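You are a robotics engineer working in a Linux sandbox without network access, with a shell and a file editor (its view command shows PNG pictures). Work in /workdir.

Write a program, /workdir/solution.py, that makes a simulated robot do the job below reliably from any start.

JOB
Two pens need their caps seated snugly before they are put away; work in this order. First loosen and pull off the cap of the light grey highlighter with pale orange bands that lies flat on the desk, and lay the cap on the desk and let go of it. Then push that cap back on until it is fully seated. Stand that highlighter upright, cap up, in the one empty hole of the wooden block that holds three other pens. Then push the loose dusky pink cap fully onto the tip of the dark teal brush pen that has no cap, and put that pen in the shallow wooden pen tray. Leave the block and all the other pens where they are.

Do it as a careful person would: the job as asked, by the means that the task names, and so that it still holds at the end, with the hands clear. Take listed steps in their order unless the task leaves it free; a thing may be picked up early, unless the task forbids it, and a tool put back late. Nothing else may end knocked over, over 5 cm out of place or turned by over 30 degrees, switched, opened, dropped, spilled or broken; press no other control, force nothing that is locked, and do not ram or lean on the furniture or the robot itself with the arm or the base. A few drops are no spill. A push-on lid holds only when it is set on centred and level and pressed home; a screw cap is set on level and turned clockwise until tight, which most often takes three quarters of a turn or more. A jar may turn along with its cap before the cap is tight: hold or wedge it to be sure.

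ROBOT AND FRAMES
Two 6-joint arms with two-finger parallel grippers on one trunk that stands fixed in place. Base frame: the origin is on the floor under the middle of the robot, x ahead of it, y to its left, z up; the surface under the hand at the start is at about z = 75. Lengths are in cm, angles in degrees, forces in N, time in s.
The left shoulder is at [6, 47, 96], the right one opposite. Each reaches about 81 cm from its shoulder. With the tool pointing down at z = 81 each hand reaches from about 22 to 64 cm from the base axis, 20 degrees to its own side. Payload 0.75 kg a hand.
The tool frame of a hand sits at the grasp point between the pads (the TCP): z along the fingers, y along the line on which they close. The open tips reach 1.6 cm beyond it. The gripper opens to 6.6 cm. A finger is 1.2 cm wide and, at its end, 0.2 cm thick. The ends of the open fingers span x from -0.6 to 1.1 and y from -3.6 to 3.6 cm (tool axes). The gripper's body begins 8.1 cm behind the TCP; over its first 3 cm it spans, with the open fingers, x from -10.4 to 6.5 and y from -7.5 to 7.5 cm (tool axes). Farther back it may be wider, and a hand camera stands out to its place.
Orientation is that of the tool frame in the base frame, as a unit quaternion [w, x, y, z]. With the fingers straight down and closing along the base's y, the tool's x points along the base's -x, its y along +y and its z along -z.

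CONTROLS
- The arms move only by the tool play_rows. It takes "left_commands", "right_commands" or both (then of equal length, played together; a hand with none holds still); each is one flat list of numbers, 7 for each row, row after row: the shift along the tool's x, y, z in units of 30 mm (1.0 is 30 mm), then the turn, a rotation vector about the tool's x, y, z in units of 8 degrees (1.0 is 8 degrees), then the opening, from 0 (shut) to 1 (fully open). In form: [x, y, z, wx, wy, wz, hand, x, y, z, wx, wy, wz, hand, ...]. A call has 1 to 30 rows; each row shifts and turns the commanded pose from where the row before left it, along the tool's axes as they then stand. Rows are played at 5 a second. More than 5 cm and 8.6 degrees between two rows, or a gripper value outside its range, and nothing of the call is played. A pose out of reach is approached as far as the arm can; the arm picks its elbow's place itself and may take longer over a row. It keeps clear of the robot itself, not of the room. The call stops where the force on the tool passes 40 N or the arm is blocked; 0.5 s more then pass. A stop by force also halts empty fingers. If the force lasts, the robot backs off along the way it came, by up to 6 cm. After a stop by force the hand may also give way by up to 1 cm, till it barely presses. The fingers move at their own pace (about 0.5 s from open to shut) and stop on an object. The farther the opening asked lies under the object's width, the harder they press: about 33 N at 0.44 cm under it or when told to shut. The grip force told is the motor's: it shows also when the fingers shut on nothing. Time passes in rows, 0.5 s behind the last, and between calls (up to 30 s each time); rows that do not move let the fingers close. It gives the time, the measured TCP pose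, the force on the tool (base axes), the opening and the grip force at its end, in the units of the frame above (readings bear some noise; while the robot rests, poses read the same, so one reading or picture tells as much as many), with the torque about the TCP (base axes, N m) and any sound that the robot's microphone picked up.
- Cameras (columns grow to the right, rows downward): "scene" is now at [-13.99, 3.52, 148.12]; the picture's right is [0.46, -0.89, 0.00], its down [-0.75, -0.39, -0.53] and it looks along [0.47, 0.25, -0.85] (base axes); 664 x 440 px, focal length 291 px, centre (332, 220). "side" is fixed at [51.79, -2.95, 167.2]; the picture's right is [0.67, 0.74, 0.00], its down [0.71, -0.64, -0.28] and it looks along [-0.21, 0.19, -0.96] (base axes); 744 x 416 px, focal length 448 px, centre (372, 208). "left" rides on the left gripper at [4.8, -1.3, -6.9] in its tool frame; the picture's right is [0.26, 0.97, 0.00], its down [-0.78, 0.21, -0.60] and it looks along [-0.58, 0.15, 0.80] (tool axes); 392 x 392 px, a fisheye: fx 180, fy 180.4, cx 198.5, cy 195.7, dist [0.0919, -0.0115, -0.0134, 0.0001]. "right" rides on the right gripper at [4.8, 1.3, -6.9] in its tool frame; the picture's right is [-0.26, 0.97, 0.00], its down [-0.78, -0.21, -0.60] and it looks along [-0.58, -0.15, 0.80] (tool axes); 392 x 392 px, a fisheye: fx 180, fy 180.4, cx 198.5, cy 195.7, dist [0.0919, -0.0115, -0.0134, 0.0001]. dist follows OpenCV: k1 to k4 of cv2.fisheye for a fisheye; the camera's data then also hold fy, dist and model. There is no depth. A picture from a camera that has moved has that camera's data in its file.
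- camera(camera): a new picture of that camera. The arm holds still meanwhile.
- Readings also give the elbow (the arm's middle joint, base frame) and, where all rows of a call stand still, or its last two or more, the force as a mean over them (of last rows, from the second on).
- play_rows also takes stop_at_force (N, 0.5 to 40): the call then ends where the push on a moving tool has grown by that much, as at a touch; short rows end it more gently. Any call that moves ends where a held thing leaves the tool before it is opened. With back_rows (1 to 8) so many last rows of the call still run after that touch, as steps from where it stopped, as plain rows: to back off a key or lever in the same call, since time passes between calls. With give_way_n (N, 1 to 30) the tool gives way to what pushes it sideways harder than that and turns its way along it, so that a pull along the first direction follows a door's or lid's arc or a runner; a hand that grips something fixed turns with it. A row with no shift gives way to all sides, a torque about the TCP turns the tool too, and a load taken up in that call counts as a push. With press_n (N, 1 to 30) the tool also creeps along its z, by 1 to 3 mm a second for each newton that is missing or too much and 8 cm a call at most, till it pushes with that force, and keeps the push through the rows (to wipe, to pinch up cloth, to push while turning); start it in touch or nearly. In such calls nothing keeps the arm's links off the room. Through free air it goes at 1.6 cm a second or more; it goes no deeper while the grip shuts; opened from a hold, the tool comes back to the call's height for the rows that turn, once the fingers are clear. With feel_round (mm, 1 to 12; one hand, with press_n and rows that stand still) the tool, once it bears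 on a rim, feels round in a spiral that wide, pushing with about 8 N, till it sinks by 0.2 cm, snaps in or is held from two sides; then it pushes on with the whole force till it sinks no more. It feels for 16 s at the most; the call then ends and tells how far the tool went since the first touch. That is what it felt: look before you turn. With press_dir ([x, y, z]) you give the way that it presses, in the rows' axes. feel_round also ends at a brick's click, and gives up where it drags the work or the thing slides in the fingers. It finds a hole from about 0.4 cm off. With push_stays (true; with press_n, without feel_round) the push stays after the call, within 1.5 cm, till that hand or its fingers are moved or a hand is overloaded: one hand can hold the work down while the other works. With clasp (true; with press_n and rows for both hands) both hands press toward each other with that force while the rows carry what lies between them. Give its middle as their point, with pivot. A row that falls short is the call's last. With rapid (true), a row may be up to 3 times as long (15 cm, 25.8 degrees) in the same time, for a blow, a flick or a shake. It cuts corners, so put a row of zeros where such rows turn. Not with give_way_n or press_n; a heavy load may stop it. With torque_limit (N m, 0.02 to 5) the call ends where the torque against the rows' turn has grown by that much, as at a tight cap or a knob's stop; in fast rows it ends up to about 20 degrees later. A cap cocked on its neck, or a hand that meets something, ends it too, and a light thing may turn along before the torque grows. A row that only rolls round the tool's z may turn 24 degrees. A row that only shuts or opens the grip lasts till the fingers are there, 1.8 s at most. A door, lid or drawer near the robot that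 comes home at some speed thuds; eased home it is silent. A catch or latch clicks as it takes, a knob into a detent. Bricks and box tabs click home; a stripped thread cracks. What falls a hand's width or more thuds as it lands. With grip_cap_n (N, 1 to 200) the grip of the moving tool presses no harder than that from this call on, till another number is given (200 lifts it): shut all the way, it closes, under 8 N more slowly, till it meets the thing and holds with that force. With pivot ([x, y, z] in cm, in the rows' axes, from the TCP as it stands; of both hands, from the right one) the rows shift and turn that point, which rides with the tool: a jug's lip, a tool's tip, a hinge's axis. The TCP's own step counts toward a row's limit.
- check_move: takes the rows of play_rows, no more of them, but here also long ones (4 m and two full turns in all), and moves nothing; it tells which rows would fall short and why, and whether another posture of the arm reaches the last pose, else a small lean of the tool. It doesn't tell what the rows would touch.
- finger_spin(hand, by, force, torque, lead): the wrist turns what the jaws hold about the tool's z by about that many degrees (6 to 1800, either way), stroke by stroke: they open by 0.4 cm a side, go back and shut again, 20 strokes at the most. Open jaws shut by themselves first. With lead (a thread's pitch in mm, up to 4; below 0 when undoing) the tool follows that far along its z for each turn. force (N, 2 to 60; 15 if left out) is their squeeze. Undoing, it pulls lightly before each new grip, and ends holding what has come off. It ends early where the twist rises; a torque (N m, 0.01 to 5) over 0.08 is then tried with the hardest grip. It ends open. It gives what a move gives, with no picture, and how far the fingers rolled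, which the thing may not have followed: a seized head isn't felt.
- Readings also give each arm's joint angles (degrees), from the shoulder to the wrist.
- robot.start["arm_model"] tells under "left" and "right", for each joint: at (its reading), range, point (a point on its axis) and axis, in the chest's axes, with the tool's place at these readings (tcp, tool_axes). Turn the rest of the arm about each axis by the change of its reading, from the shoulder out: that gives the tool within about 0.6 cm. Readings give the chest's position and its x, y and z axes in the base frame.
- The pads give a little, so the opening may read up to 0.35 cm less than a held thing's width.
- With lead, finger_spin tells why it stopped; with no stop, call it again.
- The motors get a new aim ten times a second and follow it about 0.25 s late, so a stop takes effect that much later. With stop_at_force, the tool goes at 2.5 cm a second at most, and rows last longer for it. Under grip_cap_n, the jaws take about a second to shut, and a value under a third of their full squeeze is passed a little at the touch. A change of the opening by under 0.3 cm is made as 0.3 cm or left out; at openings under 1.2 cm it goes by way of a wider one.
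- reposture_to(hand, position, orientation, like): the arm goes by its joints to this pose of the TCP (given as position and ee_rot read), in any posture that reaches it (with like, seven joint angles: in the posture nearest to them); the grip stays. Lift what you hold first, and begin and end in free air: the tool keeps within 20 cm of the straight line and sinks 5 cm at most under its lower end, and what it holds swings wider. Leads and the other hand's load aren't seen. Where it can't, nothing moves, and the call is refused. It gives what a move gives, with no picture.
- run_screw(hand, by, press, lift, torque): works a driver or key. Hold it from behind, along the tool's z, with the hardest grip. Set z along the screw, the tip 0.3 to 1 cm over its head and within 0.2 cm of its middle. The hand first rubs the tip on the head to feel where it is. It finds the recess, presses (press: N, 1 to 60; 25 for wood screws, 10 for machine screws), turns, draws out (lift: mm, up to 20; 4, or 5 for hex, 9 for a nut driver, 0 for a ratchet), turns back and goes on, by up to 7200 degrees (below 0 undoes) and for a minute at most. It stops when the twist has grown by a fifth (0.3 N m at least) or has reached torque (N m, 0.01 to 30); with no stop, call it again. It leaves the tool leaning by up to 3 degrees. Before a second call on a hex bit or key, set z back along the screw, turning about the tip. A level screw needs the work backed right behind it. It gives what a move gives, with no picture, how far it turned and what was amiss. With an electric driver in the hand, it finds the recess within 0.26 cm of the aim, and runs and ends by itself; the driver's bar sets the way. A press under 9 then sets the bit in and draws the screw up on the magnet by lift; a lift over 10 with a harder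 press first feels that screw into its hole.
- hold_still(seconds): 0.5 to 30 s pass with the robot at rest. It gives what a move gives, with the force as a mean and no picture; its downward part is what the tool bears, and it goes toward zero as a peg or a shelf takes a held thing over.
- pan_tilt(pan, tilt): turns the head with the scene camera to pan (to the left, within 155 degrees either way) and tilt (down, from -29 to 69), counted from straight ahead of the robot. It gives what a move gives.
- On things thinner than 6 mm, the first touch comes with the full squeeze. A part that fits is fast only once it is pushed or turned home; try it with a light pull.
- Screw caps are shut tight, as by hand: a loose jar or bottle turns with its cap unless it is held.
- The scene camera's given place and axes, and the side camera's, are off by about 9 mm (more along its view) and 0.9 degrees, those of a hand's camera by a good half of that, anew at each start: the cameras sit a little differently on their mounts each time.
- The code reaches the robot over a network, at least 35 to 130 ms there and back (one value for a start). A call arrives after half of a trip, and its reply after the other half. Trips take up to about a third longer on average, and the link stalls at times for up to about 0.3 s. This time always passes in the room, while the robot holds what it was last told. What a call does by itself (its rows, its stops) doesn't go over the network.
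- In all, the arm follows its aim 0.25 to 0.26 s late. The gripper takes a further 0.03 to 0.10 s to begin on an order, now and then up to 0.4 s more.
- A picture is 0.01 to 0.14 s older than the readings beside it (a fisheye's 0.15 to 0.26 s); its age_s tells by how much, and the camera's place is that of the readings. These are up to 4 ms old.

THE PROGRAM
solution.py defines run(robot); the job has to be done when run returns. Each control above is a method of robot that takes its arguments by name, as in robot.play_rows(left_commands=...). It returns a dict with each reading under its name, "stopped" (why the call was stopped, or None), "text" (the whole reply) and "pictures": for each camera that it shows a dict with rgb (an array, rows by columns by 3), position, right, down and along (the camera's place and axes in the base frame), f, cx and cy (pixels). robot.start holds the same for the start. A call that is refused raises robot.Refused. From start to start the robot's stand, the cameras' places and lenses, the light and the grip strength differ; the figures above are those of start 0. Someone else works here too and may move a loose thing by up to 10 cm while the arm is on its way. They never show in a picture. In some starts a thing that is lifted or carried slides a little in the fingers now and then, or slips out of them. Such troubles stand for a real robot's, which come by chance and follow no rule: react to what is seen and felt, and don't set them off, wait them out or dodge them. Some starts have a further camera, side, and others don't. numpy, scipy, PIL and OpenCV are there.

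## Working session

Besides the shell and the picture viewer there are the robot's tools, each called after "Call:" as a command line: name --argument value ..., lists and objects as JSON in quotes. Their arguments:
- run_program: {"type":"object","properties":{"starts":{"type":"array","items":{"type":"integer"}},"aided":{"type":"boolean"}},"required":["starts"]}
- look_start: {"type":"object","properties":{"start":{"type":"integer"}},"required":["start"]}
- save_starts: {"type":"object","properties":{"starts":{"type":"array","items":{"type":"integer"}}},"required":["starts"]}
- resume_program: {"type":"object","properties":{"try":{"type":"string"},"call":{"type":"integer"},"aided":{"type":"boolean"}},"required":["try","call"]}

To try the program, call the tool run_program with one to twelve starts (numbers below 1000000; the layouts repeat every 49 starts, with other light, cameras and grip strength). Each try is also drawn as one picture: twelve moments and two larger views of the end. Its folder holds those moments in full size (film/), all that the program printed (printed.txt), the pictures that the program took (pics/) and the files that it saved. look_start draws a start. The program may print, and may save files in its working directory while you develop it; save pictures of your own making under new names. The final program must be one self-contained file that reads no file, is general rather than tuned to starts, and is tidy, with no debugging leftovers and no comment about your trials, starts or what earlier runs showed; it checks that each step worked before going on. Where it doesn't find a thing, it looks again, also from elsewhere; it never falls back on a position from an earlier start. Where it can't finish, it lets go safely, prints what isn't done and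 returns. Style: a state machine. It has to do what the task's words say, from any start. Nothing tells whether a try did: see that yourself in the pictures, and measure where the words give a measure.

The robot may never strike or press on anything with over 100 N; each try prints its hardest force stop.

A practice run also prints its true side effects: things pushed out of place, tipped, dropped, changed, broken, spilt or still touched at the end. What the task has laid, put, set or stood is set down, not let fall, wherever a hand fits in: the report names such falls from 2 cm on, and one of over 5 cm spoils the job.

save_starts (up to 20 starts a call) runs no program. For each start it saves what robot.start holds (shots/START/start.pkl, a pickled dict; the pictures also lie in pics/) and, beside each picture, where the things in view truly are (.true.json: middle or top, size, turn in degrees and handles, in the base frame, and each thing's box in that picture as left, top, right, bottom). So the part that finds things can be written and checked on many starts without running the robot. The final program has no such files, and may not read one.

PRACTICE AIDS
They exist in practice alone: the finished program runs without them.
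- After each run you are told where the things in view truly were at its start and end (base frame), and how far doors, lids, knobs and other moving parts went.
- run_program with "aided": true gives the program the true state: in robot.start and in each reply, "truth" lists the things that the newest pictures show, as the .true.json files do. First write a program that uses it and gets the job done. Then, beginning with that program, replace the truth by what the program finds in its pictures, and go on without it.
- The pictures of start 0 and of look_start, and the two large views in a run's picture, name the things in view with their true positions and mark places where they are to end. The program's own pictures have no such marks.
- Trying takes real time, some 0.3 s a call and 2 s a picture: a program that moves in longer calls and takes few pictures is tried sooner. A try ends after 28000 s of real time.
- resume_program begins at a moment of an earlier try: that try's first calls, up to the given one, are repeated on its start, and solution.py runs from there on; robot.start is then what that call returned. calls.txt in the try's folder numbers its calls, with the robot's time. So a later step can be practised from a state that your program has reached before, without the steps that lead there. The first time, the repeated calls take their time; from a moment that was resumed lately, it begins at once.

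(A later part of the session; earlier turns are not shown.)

```bash
cd /workdir; cat > summ.py <<'EOF'
import pickle, json, glob, sys
for s in range(30):
    st=pickle.load(open(f'shots/{s}/start.pkl','rb'))
    th={}
    for f in glob.glob(f'shots/{s}/pics/*.true.json'):
        for t in json.load(open(f))['things']:
            th[t['name']]=t
    o=[]
    for n in ['apricot highlighter',"marker stand's hole",'rose brush pen','rose pen cap','pen tray']:
        t=th.get(n)
        o.append(str(t.get('centre',t.get('top'))[:2])+str(t.get('yaw')) if t else '-')
    print(s, len(st['pictures']), *o, st['pictures']['scene']['rgb'].shape, st['pictures']['scene']['f'], st['pictures']['left']['f'],st['pictures']['left']['rgb'].shape, st['pictures'].get('side',{}).get('position'))
EOF
python3 summ.py
python3 -c "
import cv2, numpy as np
ims=[cv2.imread(f'shots/{s}/pics/000_scene.png') for s in (1,2,3,4,5,6)]
ims=[cv2.resize(i,(664,440)) for i in ims]
cv2.imwrite('m.png',np.vstack([np.hstack(ims[i:i+2]) for i in (0,2,4)]))
"
```

```text
0 4 [54.2, -3.0]-90.0 [52.0, 4.1]-90.0 [54.1, 23.0]-90.0 [35.6, 7.0]-90.0 [33.0, 26.0]-90.0 (440, 664, 3) 290.9 180.0 (392, 392, 3) [ 51.79  -2.95 167.2 ]
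1 4 [54.2, -13.0]-90.0 [52.0, -5.9]-90.0 [54.0, 13.0]-90.0 - [33.0, 16.0]-90.0 (440, 664, 3) 329.8 180.0 (392, 392, 3) [ 52.69 -14.64 167.56]
2 4 [54.2, -8.0]-90.0 [52.0, -0.9]-90.0 [54.0, 18.0]-90.0 - [33.0, 21.0]-90.0 (440, 664, 3) 310.2 180.0 (392, 392, 3) [ 49.43  10.62 170.45]
3 4 [54.2, -3.0]-90.0 [52.0, 4.1]-90.0 [54.1, 23.0]-90.0 - [33.0, 26.0]-90.0 (440, 664, 3) 302.5 180.0 (392, 392, 3) [ 29.72  17.56 170.52]
4 4 [54.2, -13.0]-90.0 [52.0, -5.9]-90.0 [54.0, 13.0]-90.0 - [33.0, 16.0]-90.0 (440, 664, 3) 336.0 180.0 (392, 392, 3) [ 73.17 -17.38 198.37]
5 4 [54.2, -8.0]-90.0 [52.0, -0.9]-90.0 [54.1, 18.0]-90.0 - [33.0, 21.0]-90.0 (440, 664, 3) 331.3 180.0 (392, 392, 3) [ 32.89   2.17 171.16]
6 4 [54.2, -3.0]-90.0 [52.0, 4.1]-90.0 [54.1, 23.0]-90.0 [35.6, 7.0]-90.0 [33.0, 26.0]-90.0 (440, 664, 3) 330.9 180.0 (392, 392, 3) [ 11.21  30.44 165.08]
7 4 [54.2, -13.0]-90.0 [52.0, -5.9]-90.0 [54.0, 13.0]-90.0 [35.6, -3.0]-90.0 [33.0, 16.0]-90.0 (440, 664, 3) 253.5 180.0 (392, 392, 3) [ 53.24  -8.03 205.11]
8 4 [54.2, -8.0]-90.0 [52.0, -0.9]-90.0 [54.0, 18.0]-90.0 - [33.0, 21.0]-90.0 (440, 664, 3) 323.5 180.0 (392, 392, 3) [ 3.5730e+01 -8.0000e-02  1.7094e+02]
9 4 [54.2, -3.0]-90.0 [52.0, 4.1]-90.0 [54.1, 23.0]-90.0 - [33.0, 26.0]-90.0 (440, 664, 3) 328.5 180.0 (392, 392, 3) [ 56.96  -2.16 166.09]
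10 4 [54.2, -13.0]-90.0 [52.0, -5.9]-90.0 [54.0, 13.0]-90.0 - [33.0, 16.0]-90.0 (440, 664, 3) 298.7 180.0 (392, 392, 3) [ 49.56  -5.21 170.29]
11 4 [54.2, -8.0]-90.0 [52.0, -0.9]-90.0 [54.0, 18.0]-90.0 - [33.0, 21.0]-90.0 (440, 664, 3) 267.9 180.0 (392, 392, 3) [ 41.9    9.52 171.41]
12 4 [54.2, -3.0]-90.0 [52.0, 4.1]-90.0 [54.1, 23.0]-90.0 - [33.0, 26.0]-90.0 (440, 664, 3) 343.1 180.0 (392, 392, 3) [  0.57  12.55 200.16]
13 4 [54.2, -13.0]-90.0 [52.0, -5.9]-90.0 [54.0, 13.0]-90.0 - [33.0, 16.0]-90.0 (440, 664, 3) 327.7 180.0 (392, 392, 3) [ 42.15 -17.84 168.19]
14 4 [54.2, -8.0]-90.0 [52.0, -0.9]-90.0 [54.1, 18.0]-90.0 - [33.0, 21.0]-90.0 (440, 664, 3) 294.8 180.0 (392, 392, 3) [ 3.2850e+01 -1.2000e-01  1.7088e+02]
15 4 [54.2, -3.0]-90.0 [52.0, 4.1]-90.0 [54.0, 23.0]-90.0 - [33.0, 26.0]-90.0 (440, 664, 3) 292.1 180.0 (392, 392, 3) [ 15.96  15.6  168.23]
16 4 [54.2, -13.0]-90.0 [52.0, -5.9]-90.0 [54.0, 13.0]-90.0 [35.6, -3.0]-90.0 [33.0, 16.0]-90.0 (440, 664, 3) 339.0 180.0 (392, 392, 3) [ 51.94  -6.05 205.55]
17 4 [54.2, -8.0]-90.0 [52.0, -0.9]-90.0 [54.0, 18.0]-90.0 - [33.0, 21.0]-90.0 (440, 664, 3) 271.3 180.0 (392, 392, 3) [ 39.17   5.8  171.43]
18 4 [54.2, -3.0]-90.0 [52.0, 4.1]-90.0 [54.0, 23.0]-90.0 - [33.0, 26.0]-90.0 (440, 664, 3) 332.3 180.0 (392, 392, 3) [ 53.69  -7.63 165.5 ]
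19 4 [54.2, -13.0]-90.0 [52.0, -5.9]-90.0 [54.0, 13.0]-90.0 - [33.0, 16.0]-90.0 (440, 664, 3) 285.3 180.0 (392, 392, 3) [ 10.59   2.97 167.32]
20 4 [54.2, -8.0]-90.0 [52.0, -0.9]-90.0 [54.0, 18.0]-90.0 - [33.0, 21.0]-90.0 (440, 664, 3) 254.7 180.0 (392, 392, 3) [ 47.23  14.99 170.69]
21 4 [54.2, -3.0]-90.0 [52.0, 4.1]-90.0 [54.1, 23.0]-90.0 - [33.0, 26.0]-90.0 (440, 664, 3) 306.0 180.0 (392, 392, 3) [ 62.91   1.89 164.93]
22 4 [54.2, -13.0]-90.0 [52.0, -5.9]-90.0 [54.0, 13.0]-90.0 - [33.0, 16.0]-90.0 (440, 664, 3) 264.3 180.0 (392, 392, 3) [ 67.19  -8.13 201.99]
23 4 [54.2, -8.0]-90.0 [52.0, -0.9]-90.0 [54.0, 18.0]-90.0 - [33.0, 21.0]-90.0 (440, 664, 3) 262.8 180.0 (392, 392, 3) [ 26.93   3.33 188.09]
24 4 [54.2, -3.0]-90.0 [52.0, 4.1]-90.0 [54.0, 23.0]-90.0 - [33.0, 26.0]-90.0 (440, 664, 3) 321.6 180.0 (392, 392, 3) [ 40.52  -1.74 168.99]
25 4 [54.2, -13.0]-90.0 [52.0, -5.9]-90.0 [54.0, 13.0]-90.0 - [33.0, 16.0]-90.0 (440, 664, 3) 248.5 180.0 (392, 392, 3) [  5.71   2.41 166.22]
26 4 [54.2, -8.0]-90.0 [52.0, -0.9]-90.0 [54.0, 18.0]-90.0 - [33.0, 21.0]-90.0 (440, 664, 3) 303.2 180.0 (392, 392, 3) [ 40.76  -1.87 170.49]
27 4 [54.2, -13.0]-90.0 [52.0, -5.9]-90.0 [54.0, 13.0]-90.0 - [33.0, 16.0]-90.0 (440, 664, 3) 263.8 180.0 (392, 392, 3) [ 46.64 -17.52 167.82]
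28 4 [54.2, -8.0]-90.0 [52.0, -0.9]-90.0 [54.1, 18.0]-90.0 - [33.0, 21.0]-90.0 (440, 664, 3) 313.3 180.0 (392, 392, 3) [ -0.49   7.77 200.76]
29 4 [54.2, -8.0]-90.0 [52.0, -0.9]-90.0 [54.0, 18.0]-90.0 [35.6, 2.0]-90.0 [33.0, 21.0]-90.0 (440, 664, 3) 281.9 180.0 (392, 392, 3) [ 63.93  -4.25 164.91]
```

View /workdir/m.png

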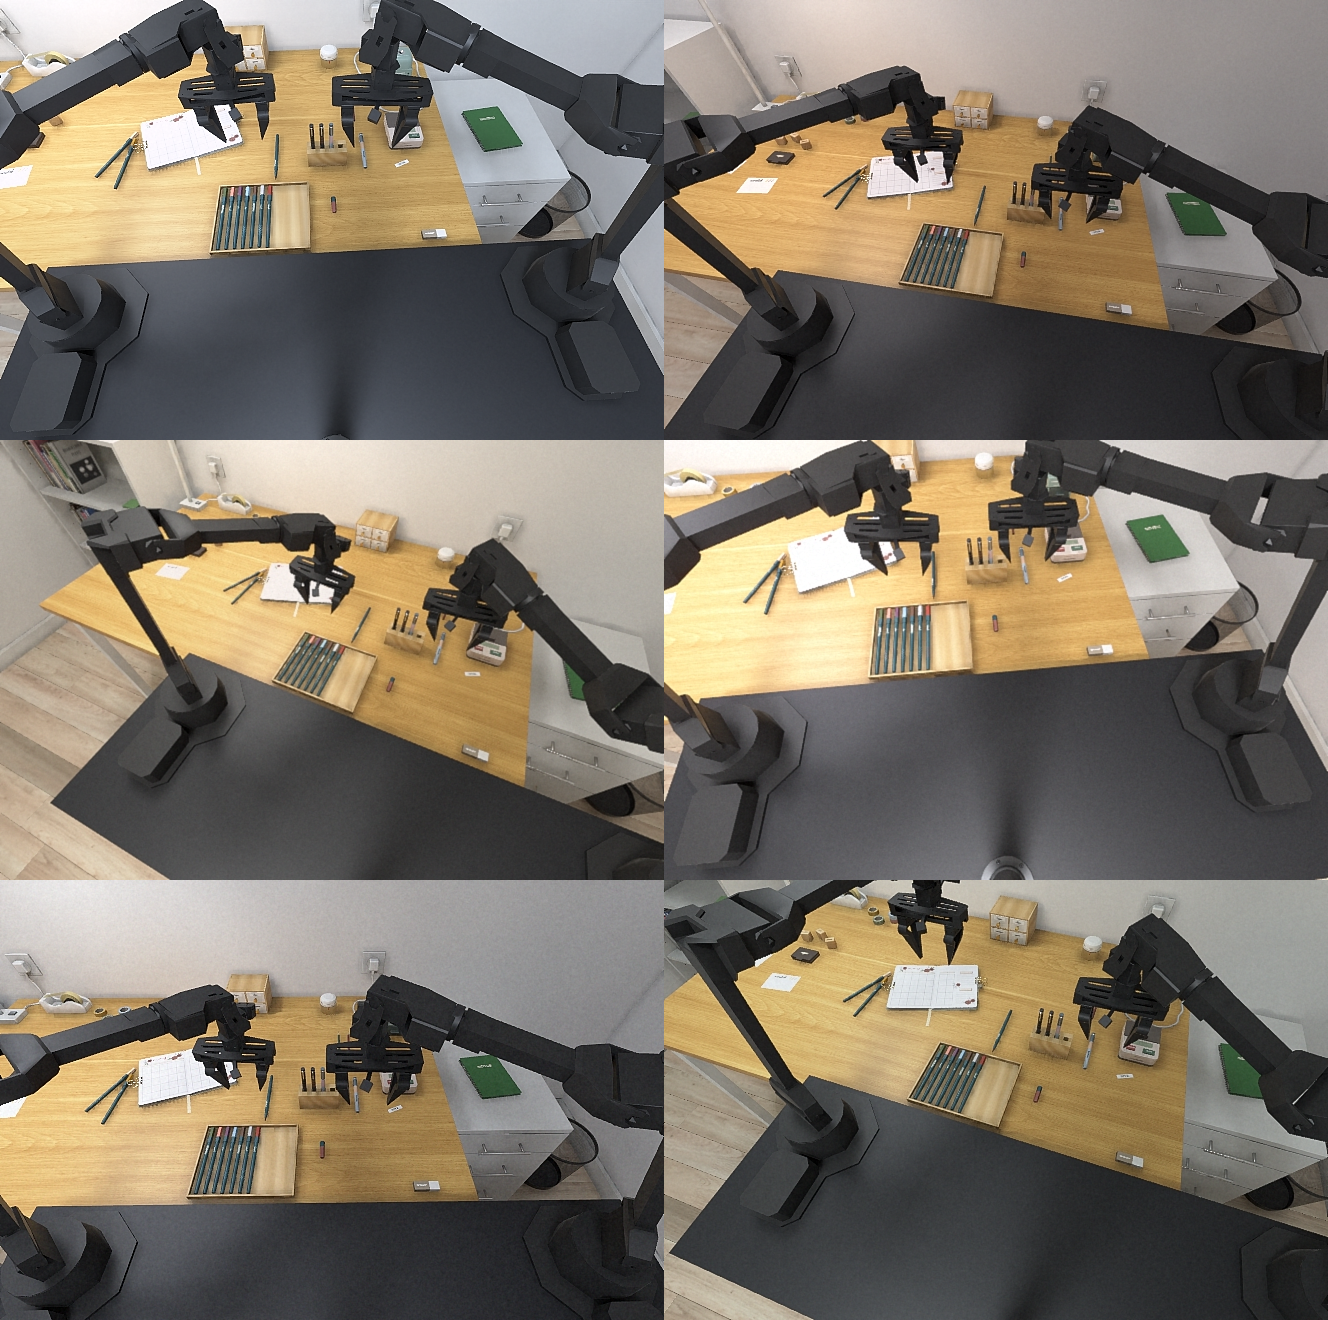

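```bash
mkdir -p /workdir/dev && cd /workdir/dev && cat > base.py <<'EOF'
import time, pickle
import numpy as np, cv2
from scipy.spatial.transform import Rotation as Rot

def unit(v):
    v = np.asarray(v, float); return v / np.linalg.norm(v)
def q2R(q): return Rot.from_quat([q[1], q[2], q[3], q[0]]).as_matrix()
def R2q(R):
    q = Rot.from_matrix(R).as_quat(); return [q[3], q[0], q[1], q[2]]
def rv(v): return Rot.from_rotvec(v).as_matrix()
def logR(R): return Rot.from_matrix(R).as_rotvec()
def frame(z, x):
    z = unit(z); x = np.asarray(x, float); x = unit(x - z * (x @ z)); return np.column_stack([x, np.cross(z, x), z])
DOWN = frame([0,0,-1], [-1,0,0])

class Bot:
    def __init__(s, robot):
        s.r = robot; s.last = robot.start; s.log = []
        s.cmd = {h: s.pose(h) for h in ('left', 'right')}
        s.grip = {'left': 1.0, 'right': 1.0}
    def pose(s, h):
        return np.array(s.last[h + '_position'], float), q2R(s.last[h + '_ee_rot'])
    def note(s, tag, rep):
        s.last = rep
        s.log.append((tag, {k: v for k, v in rep.items()}, {h: s.cmd[h] for h in s.cmd}))
        return rep
    def rows(s, h, p, R, n, g):
        p0, R0 = s.cmd[h]; w = logR(R0.T @ R) / n; out = []; Rc = R0
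        for i in range(n):
            out += list(Rc.T @ (p - p0) / n / 3.0) + list(np.degrees(w) / 8.0) + [g]
            Rc = Rc @ rv(w)
        return [float(v) for v in out]
    def go(s, tag='go', step=2.5, turn=7.0, n=None, **kw):
        tg = {h: kw.pop(h) for h in ('left', 'right') if h in kw}
        if n is None:
            n = 1
            for h, t in tg.items():
                n = max(n, int(np.ceil(np.linalg.norm(t[0] - s.cmd[h][0]) / step)), int(np.ceil(np.degrees(np.linalg.norm(logR(s.cmd[h][1].T @ t[1]))) / turn)))
        allr = {}
        for h, t in tg.items():
            if len(t) > 2: s.grip[h] = t[2]
            allr[h] = s.rows(h, np.asarray(t[0], float), t[1], n, s.grip[h])
        for k in range(0, n, 30):
            rep = s.r.play_rows(**{h + '_commands': a[7 * k:7 * (k + 30)] for h, a in allr.items()}, **kw)
        for h, t in tg.items(): s.cmd[h] = (np.asarray(t[0], float), t[1])
        s.note(tag, rep)
        for h in tg:
            p, R = s.pose(h)
            print(tag, h, 't', rep['time'], 'p', p, 'err', np.round(p - s.cmd[h][0], 2), np.round(np.degrees(logR(R @ s.cmd[h][1].T)), 1), 'F', rep[h + '_force'], 'w', rep[h + '_gripper_width'], rep[h + '_gripper_force'], 'q', rep[h + '_joint angles'], rep['stopped'], list(rep['pictures']))
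        return rep
    def cam(s, c, tag='cam'):
        return s.note(tag + ':' + c, s.r.camera(camera=c))
    def save(s):
        pickle.dump(s.log, open('log.pkl', 'wb'))
EOF
cat > e1.py <<'EOF'
def tilt(az, a):
    d = np.array([np.cos(np.radians(az)), np.sin(np.radians(az)), 0])
    return rv(np.cross([0,0,-1], d) * np.radians(a)) @ DOWN
def run(robot):
    b = Bot(robot)
    print([a for a in dir(robot) if not a.startswith('_')])
    try:
        rep = b.go('a', right=(np.array([48., -5, 92]), tilt(40, 15)), left=(np.array([44., 23, 90]), DOWN))
        print(rep['text']); print(list(rep))
        rep = b.cam('right'); print(rep['text']); print(list(rep))
        b.cam('left')
        b.go('b', right=(np.array([50., -4, 82]), tilt(10, 25)), left=(np.array([48., 23, 81]), DOWN))
        b.cam('right'); b.cam('left')
        b.go('still', right=b.cmd['right'], left=b.cmd['left'], n=3)
        for i in range(8):
            b.go('y+1mm', right=(b.cmd['right'][0] + [0, -.1, 0], b.cmd['right'][1]), left=(b.cmd['left'][0] + [0, 0, .1], b.cmd['left'][1]))
        b.go('c', right=(np.array([45., -15, 95]), DOWN), left=(np.array([44., 23, 92]), DOWN))
        b.go('d', left=(np.array([35.6, 7, 88]), DOWN))
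        b.go('d', left=(np.array([35.6, 7, 80]), DOWN))
        b.cam('left')
        b.go('d', left=(np.array([35.6, 7, 95]), DOWN))
        b.go('e', left=(np.array([48, 6, 95]), DOWN))
        b.cam('left')
        rep = robot.check_move(left_commands=[0,0,0,0,0,0,1]); print(rep)
        rep = robot.pan_tilt(pan=10, tilt=50); print(rep['text'], list(rep['pictures']))
        b.cam('scene')
    finally:
        b.save()
EOF
cat base.py e1.py > ../solution.py
```

```text
(no output)
```

Call:
run_program --starts '[0]' --aided true

```text
start 0: the program ran to its end; ended at 23 s after 25 calls; force stops 0; side effects: none; picture: runs/003_start0/film.png
truly, at the start (base frame, cm): apricot highlighter middle [54.2, -3.0, 75.6], turned -90.0 degrees; marker stand's hole top [52.0, 4.1, 75.4], turned -90.0 degrees; rose brush pen middle [54.1, 23.0, 75.5], turned -90.0 degrees; pen tray top [33.0, 26.0, 75.5], turned -90.0 degrees; blush highlighter cap middle [51.9, 6.7, 87.2], turned 0.0 degrees; sepia fineliner cap middle [51.9, 9.3, 87.2], turned 0.0 degrees; black fineliner cap middle [51.9, 11.9, 87.2], turned 0.0 degrees; rose pen cap middle [35.6, 7.0, 75.6], turned -90.0 degrees; blush highlighter middle [52.0, 6.7, 81.6], turned 0.0 degrees; sepia fineliner middle [52.0, 9.3, 81.6], turned 0.0 degrees; black fineliner middle [52.0, 11.9, 81.6], turned 0.0 degrees; marker stand middle [52.0, 8.0, 77.9], turned -90.0 degrees; misspelt label middle [49.5, -14.0, 75.0], turned -66.0 degrees; eraser middle [25.0, -18.0, 75.6], turned -90.0 degrees; label printer's power key middle [56.6, -13.4, 78.8], slid to -0.0 (shut 0.0, open 0.2); brick brush pen middle [32.5, 24.3, 76.0], turned -90.0 degrees
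truly, at the end (base frame, cm): apricot highlighter middle [54.2, -3.0, 75.6], turned -90.0 degrees; marker stand's hole top [52.0, 4.1, 75.4], turned -90.0 degrees; rose brush pen middle [54.1, 23.0, 75.5], turned -90.0 degrees; pen tray top [33.0, 26.0, 75.5], turned -90.0 degrees; blush highlighter cap middle [51.9, 6.7, 87.2], turned 0.0 degrees; sepia fineliner cap middle [51.9, 9.3, 87.2], turned 0.0 degrees; black fineliner cap middle [51.9, 11.9, 87.2], turned 0.0 degrees; blush highlighter middle [52.0, 6.7, 81.6], turned 0.0 degrees; sepia fineliner middle [52.0, 9.3, 81.6], turned 0.0 degrees; black fineliner middle [52.0, 11.9, 81.6], turned 0.0 degrees; marker stand middle [52.0, 8.0, 77.9], turned -90.0 degrees; label printer's power key middle [56.6, -13.4, 78.8], slid to -0.0 (shut 0.0, open 0.2); print key middle [56.6, -18.2, 78.8], slid to -0.0 (shut 0.0, open 0.2); misspelt label middle [49.5, -14.0, 75.0], turned -66.0 degrees; rose pen cap middle [35.6, 7.0, 75.6], turned -90.0 degrees; label printer middle [61.0, -16.0, 76.8], turned -90.0 degrees
truly, parts that move: label printer's power key slides from 0 (shut) to 2 (open) mm: -0 at the start, -0 to -0 on the way, -0 at the end; print key slides from 0 (shut) to 2 (open) mm: -0 at the start, -0 to -0 on the way, -0 at the end
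, 'size': [24.0, 19.8], 'yaw': -90.0}, {'name': 'blush highlighter cap', 'centre': [51.9, 6.7, 87.2], 'size': [1.4, 1.1, 3.6], 'yaw': 0.0, 'tilt': 0, 'foot_top_z': [85.4, 89.0]}, {'name': 'sepia fineliner cap', 'centre': [51.9, 9.3, 87.2], 'size': [1.4, 1.1, 3.6], 'yaw': 0.0, 'tilt': 0, 'foot_top_z': [85.4, 89.0]}, {'name': 'black fineliner cap', 'centre': [51.9, 11.9, 87.2], 'size': [1.4, 1.1, 3.6], 'yaw': 0.0, 'tilt': 0, 'foot_top_z': [85.4, 89.0]}, {'name': 'blush highlighter', 'centre': [52.0, 6.7, 81.6], 'size': [1.1, 1.1, 12.4], 'yaw': 0.0, 'tilt': 0, 'foot_top_z': [75.4, 87.8]}, {'name': 'sepia fineliner', 'centre': [52.0, 9.3, 81.6], 'size': [1.1, 1.1, 12.4], 'yaw': 0.0, 'tilt': 0, 'foot_top_z': [75.4, 87.8]}, {'name': 'black fineliner', 'centre': [52.0, 11.9, 81.6], 'size': [1.1, 1.1, 12.4], 'yaw': 0.0, 'tilt': 0, 'foot_top_z': [75.4, 87.8]}, {'name': "label printer's power key", 'centre': [56.6, -13.4, 78.8], 'handles': [[56.6, -13.4, 79.1]], 'moves': 'slides', 'axis': [0.0, 0.0, -1.0], 'now': -0.0, 'shut_open': [0.0, 0.2]}, {'name': 'print key', 'centre': [56.6, -18.2, 78.8], 'handles': [[56.6, -18.2, 79.1]], 'moves': 'slides', 'axis': [0.0, 0.0, -1.0], 'now': -0.0, 'shut_open': [0.0, 0.2]}, {'name': 'misspelt label', 'centre': [49.5, -14.0, 75.0], 'size': [4.4, 1.2, 0.0], 'yaw': -66.0, 'tilt': 0, 'foot_top_z': [75.0, 75.0]}, {'name': 'marker stand', 'centre': [52.0, 8.0, 77.9], 'size': [11.2, 4.6, 5.8], 'yaw': -90.0, 'tilt': 0, 'foot_top_z': [75.0, 80.8]}, {'name': 'label printer', 'centre': [61.0, -16.0, 76.8], 'size': [10.0, 12.5, 3.6], 'yaw': -90.0, 'tilt': 0, 'foot_top_z': [75.0, 78.6]}, {'name': 'rose pen cap', 'centre': [35.6, 7.0, 75.6], 'size': [1.4, 1.2, 4.8], 'yaw': -90.0, 'tilt': 91, 'foot_top_z': [75.0, 76.2]}], 'pictures': {}}
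time: 23.2
left_position: [46.51, 6.21, 93.09]
left_ee_rot: [-0.009, 0.0, 1.0, 0.013]
left_force: [10.4, -9.5, -2.9]
left_moment: [0.32, 0.16, 0.06]
left_gripper_width: 6.6
left_gripper_force: 0.1
left_joint angles: [45.3, 60.3, 0.0, 15.4, -0.3, 106.0, 45.2]
left_elbow: [26.4, 26.39, 105.7]
right_position: [44.79, -14.94, 93.93]
right_ee_rot: [-0.011, -0.001, 1.0, -0.005]
right_force: [3.3, 3.5, -4.0]
right_moment: [0.12, -0.22, -0.03]
right_gripper_width: 6.6
right_gripper_force: 0.1
right_joint angles: [39.4, 32.4, 0.0, 65.7, 0.4, 83.3, 39.3]
right_elbow: [22.28, -33.6, 118.1]
chest position: [-0.0, -0.0, 96.02]
chest axes: [[1.0, 0.0, 0.0], [0.0, 1.0, 0.0], [0.0, 0.0, 1.0]]
head pan, tilt: [10.1, 50.1] []
```

```bash
cd /workdir/runs/003_start0; ls . pics film; cut -c1-330 printed.txt | head -120; cat calls.txt | cut -c1-150 | head -30
```

```text
.:
calls.txt
film
film.png
log.pkl
pics
printed.txt
solution.py

film:
00_0s.png
01_6s.png
02_6s.png
03_11s.png
04_11s.png
05_17s.png
06_17s.png
07_22s.png
08_22s.png
09_23s.png
10_23s.png
11_23s.png

pics:
000_left.json
000_left.png
000_right.json
000_right.png
000_scene.json
000_scene.png
000_side.json
000_side.png
002_right.json
002_right.png
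003_left.json
003_left.png
005_right.json
005_right.png
006_left.json
006_left.png
022_left.json
022_left.png
025_left.json
025_left.png
029_scene.json
029_scene.png
['Refused', 'start']
a left t 2.4 p [43.66 23.03 90.51] err [-0.34  0.03  0.51] [ 0.1  0.  -0.1] F [-12.2, 6.7, 0.3] w 6.6 0.1 q [32.5, 22.1, 0.0, 89.6, -0.1, 68.5, 32.3] None []
a right t 2.4 p [47.99 -4.88 92.84] err [-0.01  0.12  0.84] [ 0.5 -0.2  0. ] F [1.6, 3.0, 6.0] w 6.6 0.1 q [45.5, 41.3, 0.0, 53.4, -1.3, 69.9, 45.8] None []
time: 2.4
left_position: [43.66, 23.03, 90.51]
left_ee_rot: [0.0, 0.001, 1.0, 0.001]
left_force: [-12.2, 6.7, 0.3]
left_moment: [0.21, 0.26, 0.03]
left_gripper_width: 6.6
left_gripper_force: 0.1
left_joint angles: [32.5, 22.1, 0.0, 89.6, -0.1, 68.5, 32.3]
left_elbow: [20.2, 38.02, 121.6]
right_position: [47.99, -4.88, 92.84]
right_ee_rot: [0.102, 0.0, 0.991, 0.088]
right_force: [1.6, 3.0, 6.0]
right_moment: [-0.35, 0.25, -0.03]
right_gripper_width: 6.6
right_gripper_force: 0.1
right_joint angles: [45.5, 41.3, 0.0, 53.4, -1.3, 69.9, 45.8]
right_elbow: [23.0, -29.71, 114.6]
left joints allow a turn about the tool's z of: [200.0, -140.0]
right joints allow a turn about the tool's z of: [130.0, -220.0]
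chest position: [-0.0, -0.0, 96.02]
chest axes: [[1.0, 0.0, 0.0], [0.0, 1.0, 0.0], [0.0, 0.0, 1.0]]
head pan, tilt: [27.7, 57.9]
['stopped', 'text', 'time', 'left_position', 'left_ee_rot', 'left_force', 'left_moment', 'left_gripper_width', 'left_gripper_force', 'left_joint angles', 'left_elbow', 'right_position', 'right_ee_rot', 'right_force', 'right_moment', 'right_gripper_width', 'right_gripper_force', 'right_joint angles', 'right_elbow', "left joints a
taken
['stopped', 'text', 'taken', 'truth', 'pictures']
b left t 4.3 p [47.69 22.98 81.47] err [-0.31 -0.02  0.47] [ 0.1  0.1 -0.1] F [-13.1, 6.9, 3.0] w 6.6 0.1 q [30.0, 35.9, 0.0, 84.9, -0.1, 59.4, 29.8] None []
b right t 4.3 p [50.35 -3.94 82.96] err [0.35 0.06 0.96] [ 1.   0.1 -0.1] F [2.6, 2.3, 5.1] w 6.6 0.0 q [48.9, 49.1, 0.0, 60.5, -18.9, 51.5, 58.6] None []
still left t 5.7 p [47.78 22.96 81.46] err [-0.22 -0.04  0.46] [ 0.1  0.  -0.1] F [-12.6, 6.1, 3.3] w 6.6 0.0 q [29.9, 36.0, 0.0, 84.7, -0.1, 59.3, 29.8] None []
still right t 5.7 p [50.36 -3.95 82.89] err [0.36 0.05 0.89] [ 1.  0. -0.] F [2.4, 2.4, 6.1] w 6.6 0.0 q [48.9, 49.2, 0.0, 60.5, -19.1, 51.3, 58.6] None []
y+1mm left t 6.7 p [47.8  22.95 81.47] err [-0.2  -0.05  0.37] [ 0.1  0.  -0.1] F [-11.4, 5.8, 2.8] w 6.6 0.1 q [29.9, 36.0, 0.0, 84.7, -0.1, 59.3, 29.8] None []
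y+1mm right t 6.7 p [50.37 -3.97 82.86] err [0.37 0.13 0.86] [ 0.9 -0.1 -0.3] F [2.9, 3.4, 5.6] w 6.6 0.1 q [48.9, 49.2, 0.0, 60.6, -19.3, 51.3, 58.9] None []
y+1mm left t 7.6 p [47.82 22.95 81.47] err [-0.18 -0.05  0.27] [ 0.  -0.1 -0.1] F [-11.8, 5.6, 2.8] w 6.6 0.0 q [29.9, 36.0, 0.0, 84.7, -0.1, 59.3, 29.8] None []
y+1mm right t 7.6 p [50.26 -4.07 82.61] err [0.26 0.13 0.61] [ 0.6 -0.1 -0.3] F [4.4, 5.8, 3.3] w 6.6 0.1 q [49.0, 49.2, 0.0, 61.1, -19.5, 51.1, 59.2] None []
y+1mm left t 8.4 p [47.85 22.94 81.47] err [-0.15 -0.06  0.17] [ 0.  -0.1 -0.1] F [-12.3, 7.0, 2.3] w 6.6 0.1 q [29.9, 36.1, 0.0, 84.6, 0.0, 59.3, 29.8] None []
y+1mm right t 8.4 p [50.1  -4.23 82.24] err [0.1  0.07 0.24] [ 0.4  0.1 -0.1] F [6.7, 7.1, 1.9] w 6.6 0.0 q [49.0, 49.2, 0.0, 61.7, -19.6, 50.8, 59.2] None []
y+1mm left t 9.2 p [47.87 22.93 81.48] err [-0.13 -0.07  0.08] [ 0.  -0.1 -0.1] F [-11.7, 6.0, 1.5] w 6.6 0.0 q [29.9, 36.1, 0.0, 84.6, 0.0, 59.3, 29.8] None []
y+1mm right t 9.2 p [50.   -4.34 81.97] err [ 0.    0.06 -0.03] [ 0.2  0.4 -0.2] F [7.2, 9.5, 1.7] w 6.6 0.1 q [49.0, 49.3, 0.0, 62.1, -19.6, 50.6, 59.3] None []
y+1mm left t 10.0 p [47.89 22.97 81.48] err [-0.11 -0.03 -0.02] [ 0.  -0.1 -0.1] F [-9.1, 4.2, 0.7] w 6.6 0.1 q [29.9, 36.1, 0.0, 84.6, 0.0, 59.3, 29.7] None []
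y+1mm right t 10.0 p [49.94 -4.41 81.79] err [-0.06  0.09 -0.21] [ 0.1  0.5 -0.2] F [8.4, 10.5, 0.9] w 6.6 0.1 q [49.0, 49.3, 0.0, 62.4, -19.7, 50.4, 59.3] None []
y+1mm left t 10.8 p [47.9  23.01 81.51] err [-0.1   0.01 -0.09] [ 0.1  0.  -0.1] F [-13.0, 5.7, -0.8] w 6.6 0.1 q [29.8, 36.1, 0.0, 84.4, 0.0, 59.6, 29.7] None []
y+1mm right t 10.8 p [49.88 -4.48 81.67] err [-0.12  0.12 -0.33] [-0.   0.6 -0.1] F [9.2, 10.2, 0.5] w 6.6 0.1 q [49.0, 49.3, 0.0, 62.7, -19.7, 50.3, 59.3] None []
y+1mm left t 11.7 p [47.9  23.01 81.57] err [-0.1   0.01 -0.13] [ 0.2  0.2 -0.1] F [-11.1, 6.4, -0.5] w 6.6 0.0 q [29.8, 36.1, 0.0, 84.3, 0.0, 59.8, 29.6] None []
y+1mm right t 11.7 p [49.76 -4.6  81.4 ] err [-0.24  0.1  -0.6 ] [-0.2  0.7 -0. ] F [9.3, 12.4, -1.6] w 6.6 0.1 q [49.0, 49.3, 0.0, 63.2, -19.7, 50.1, 59.3] None []
y+1mm left t 12.5 p [47.9  23.01 81.58] err [-0.1   0.01 -0.22] [ 0.2  0.2 -0.1] F [-9.4, 5.2, -0.9] w 6.6 0.0 q [29.8, 36.1, 0.0, 84.3, 0.0, 59.9, 29.6] None []
y+1mm right t 12.5 p [49.71 -4.69 81.27] err [-0.29  0.11 -0.73] [-0.3  0.8 -0. ] F [11.4, 14.2, -1.7] w 6.6 0.0 q [48.9, 49.3, 0.0, 63.5, -19.8, 49.9, 59.3] None []
c left t 14.5 p [44.22 23.04 90.83] err [ 0.22  0.04 -1.17] [ 0.6  0.8 -0.1] F [13.4, -7.5, -2.8] w 6.6 0.0 q [32.1, 23.3, 0.0, 87.0, 0.0, 70.7, 31.9] None []
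c right t 14.5 p [ 44.73 -14.97  93.5 ] err [-0.27  0.03 -1.5 ] [-0.9  1.4  0.1] F [-0.3, 0.1, -7.7] w 6.6 0.2 q [39.5, 32.6, 0.0, 66.2, 0.3, 82.9, 39.3] None []
d left t 16.7 p [35.77  7.39 88.2 ] err [0.17 0.39 0.2 ] [ 0.  -0.3 -0.1] F [-10.9, 14.5, -1.3] w 6.6 0.1 q [53.2, 32.6, 0.0, 76.6, -0.2, 70.7, 53.1] None []
d left t 18.1 p [35.94  6.83 80.75] err [ 0.34 -0.17  0.75] [-0.3 -0.6 -0.1] F [2.3, -2.6, 3.9] w 6.6 0.1 q [53.4, 39.6, 0.0, 79.6, -0.3, 60.3, 53.4] None []
d left t 20.0 p [35.67  7.09 93.15] err [ 0.07  0.09 -1.85] [1.8 0.9 0. ] F [0.6, 0.5, -7.3] w 6.6 0.1 q [53.5, 31.8, 0.0, 68.3, -0.3, 81.9, 53.5] None []
e left t 21.7 p [46.39  6.33 94.58] err [-1.61  0.33 -0.42] [0.9 0.3 0. ] F [-7.1, 5.8, -0.6] w 6.6 0.1 q [45.3, 58.5, 0.0, 16.1, -0.3, 106.3, 45.2] None []
{'stopped': None, 'text': 'every row is in reach', 'every row is in reach': '', 'truth': [{'name': 'apricot highlighter', 'centre': [54.2, -3.0, 75.6], 'size': [1.1, 1.1, 12.4], 'yaw': -90.0, 'tilt': 90, 'foot_top_z': [75.0, 76.1]}, {'name': "marker stand's hole", 'top': [52.0, 4.1, 75.4], 'size': [1.4, 1.4], 'yaw': -90.0}, {'na
time: 23.2
left_position: [46.51, 6.21, 93.09]
left_ee_rot: [-0.009, 0.0, 1.0, 0.013]
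left_force: [10.4, -9.5, -2.9]
left_moment: [0.32, 0.16, 0.06]
left_gripper_width: 6.6
left_gripper_force: 0.1
left_joint angles: [45.3, 60.3, 0.0, 15.4, -0.3, 106.0, 45.2]
left_elbow: [26.4, 26.39, 105.7]
right_position: [44.79, -14.94, 93.93]
right_ee_rot: [-0.011, -0.001, 1.0, -0.005]
right_force: [3.3, 3.5, -4.0]
right_moment: [0.12, -0.22, -0.03]
right_gripper_width: 6.6
right_gripper_force: 0.1
right_joint angles: [39.4, 32.4, 0.0, 65.7, 0.4, 83.3, 39.3]
right_elbow: [22.28, -33.6, 118.1]
chest position: [-0.0, -0.0, 96.02]
chest axes: [[1.0, 0.0, 0.0], [0.0, 1.0, 0.0], [0.0, 0.0, 1.0]]
head pan, tilt: [10.1, 50.1] []
1 2.4 s play_rows
2 2.5 s camera
3 2.6 s camera
4 4.3 s play_rows
5 4.4 s camera
6 4.5 s camera
7 5.7 s play_rows
8 6.7 s play_rows
9 7.6 s play_rows
10 8.4 s play_rows
11 9.2 s play_rows
12 10.0 s play_rows
13 10.8 s play_rows
14 11.7 s play_rows
15 12.5 s play_rows
16 14.5 s play_rows
17 16.7 s play_rows
18 18.1 s play_rows
19 18.2 s camera
20 20.0 s play_rows
21 21.7 s play_rows
22 21.8 s camera
23 21.9 s check_move
24 23.2 s pan_tilt
25 23.4 s camera
```

```bash
cd /workdir; cat > dev/mont.py <<'EOF'
import sys, cv2, numpy as np
def mont(files, out, cols=2, scale=2.0):
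    ims=[]
    for f in files:
        i=cv2.imread(f) if isinstance(f,str) else f
        i=cv2.resize(i,None,fx=scale,fy=scale,interpolation=cv2.INTER_CUBIC if scale>1 else cv2.INTER_AREA)
        if isinstance(f,str): cv2.putText(i,f.split('/')[-1],(5,18),0,0.6,(0,255,255),1)
        ims.append(i)
    h=max(i.shape[0] for i in ims); w=max(i.shape[1] for i in ims)
    rows=(len(ims)+cols-1)//cols
    M=np.zeros((rows*h,cols*w,3),np.uint8)
    for k,i in enumerate(ims): M[k//cols*h:k//cols*h+i.shape[0],k%cols*w:k%cols*w+i.shape[1]]=i
    cv2.imwrite(out,M)
if __name__=='__main__':
    mont(sys.argv[3:], '/workdir/m.png', int(sys.argv[1]), float(sys.argv[2]))
EOF
cd runs/003_start0/pics; python3 /workdir/dev/mont.py 2 2 005_right.png 006_left.png 022_left.png 025_left.png
```

```text
(no output)
```

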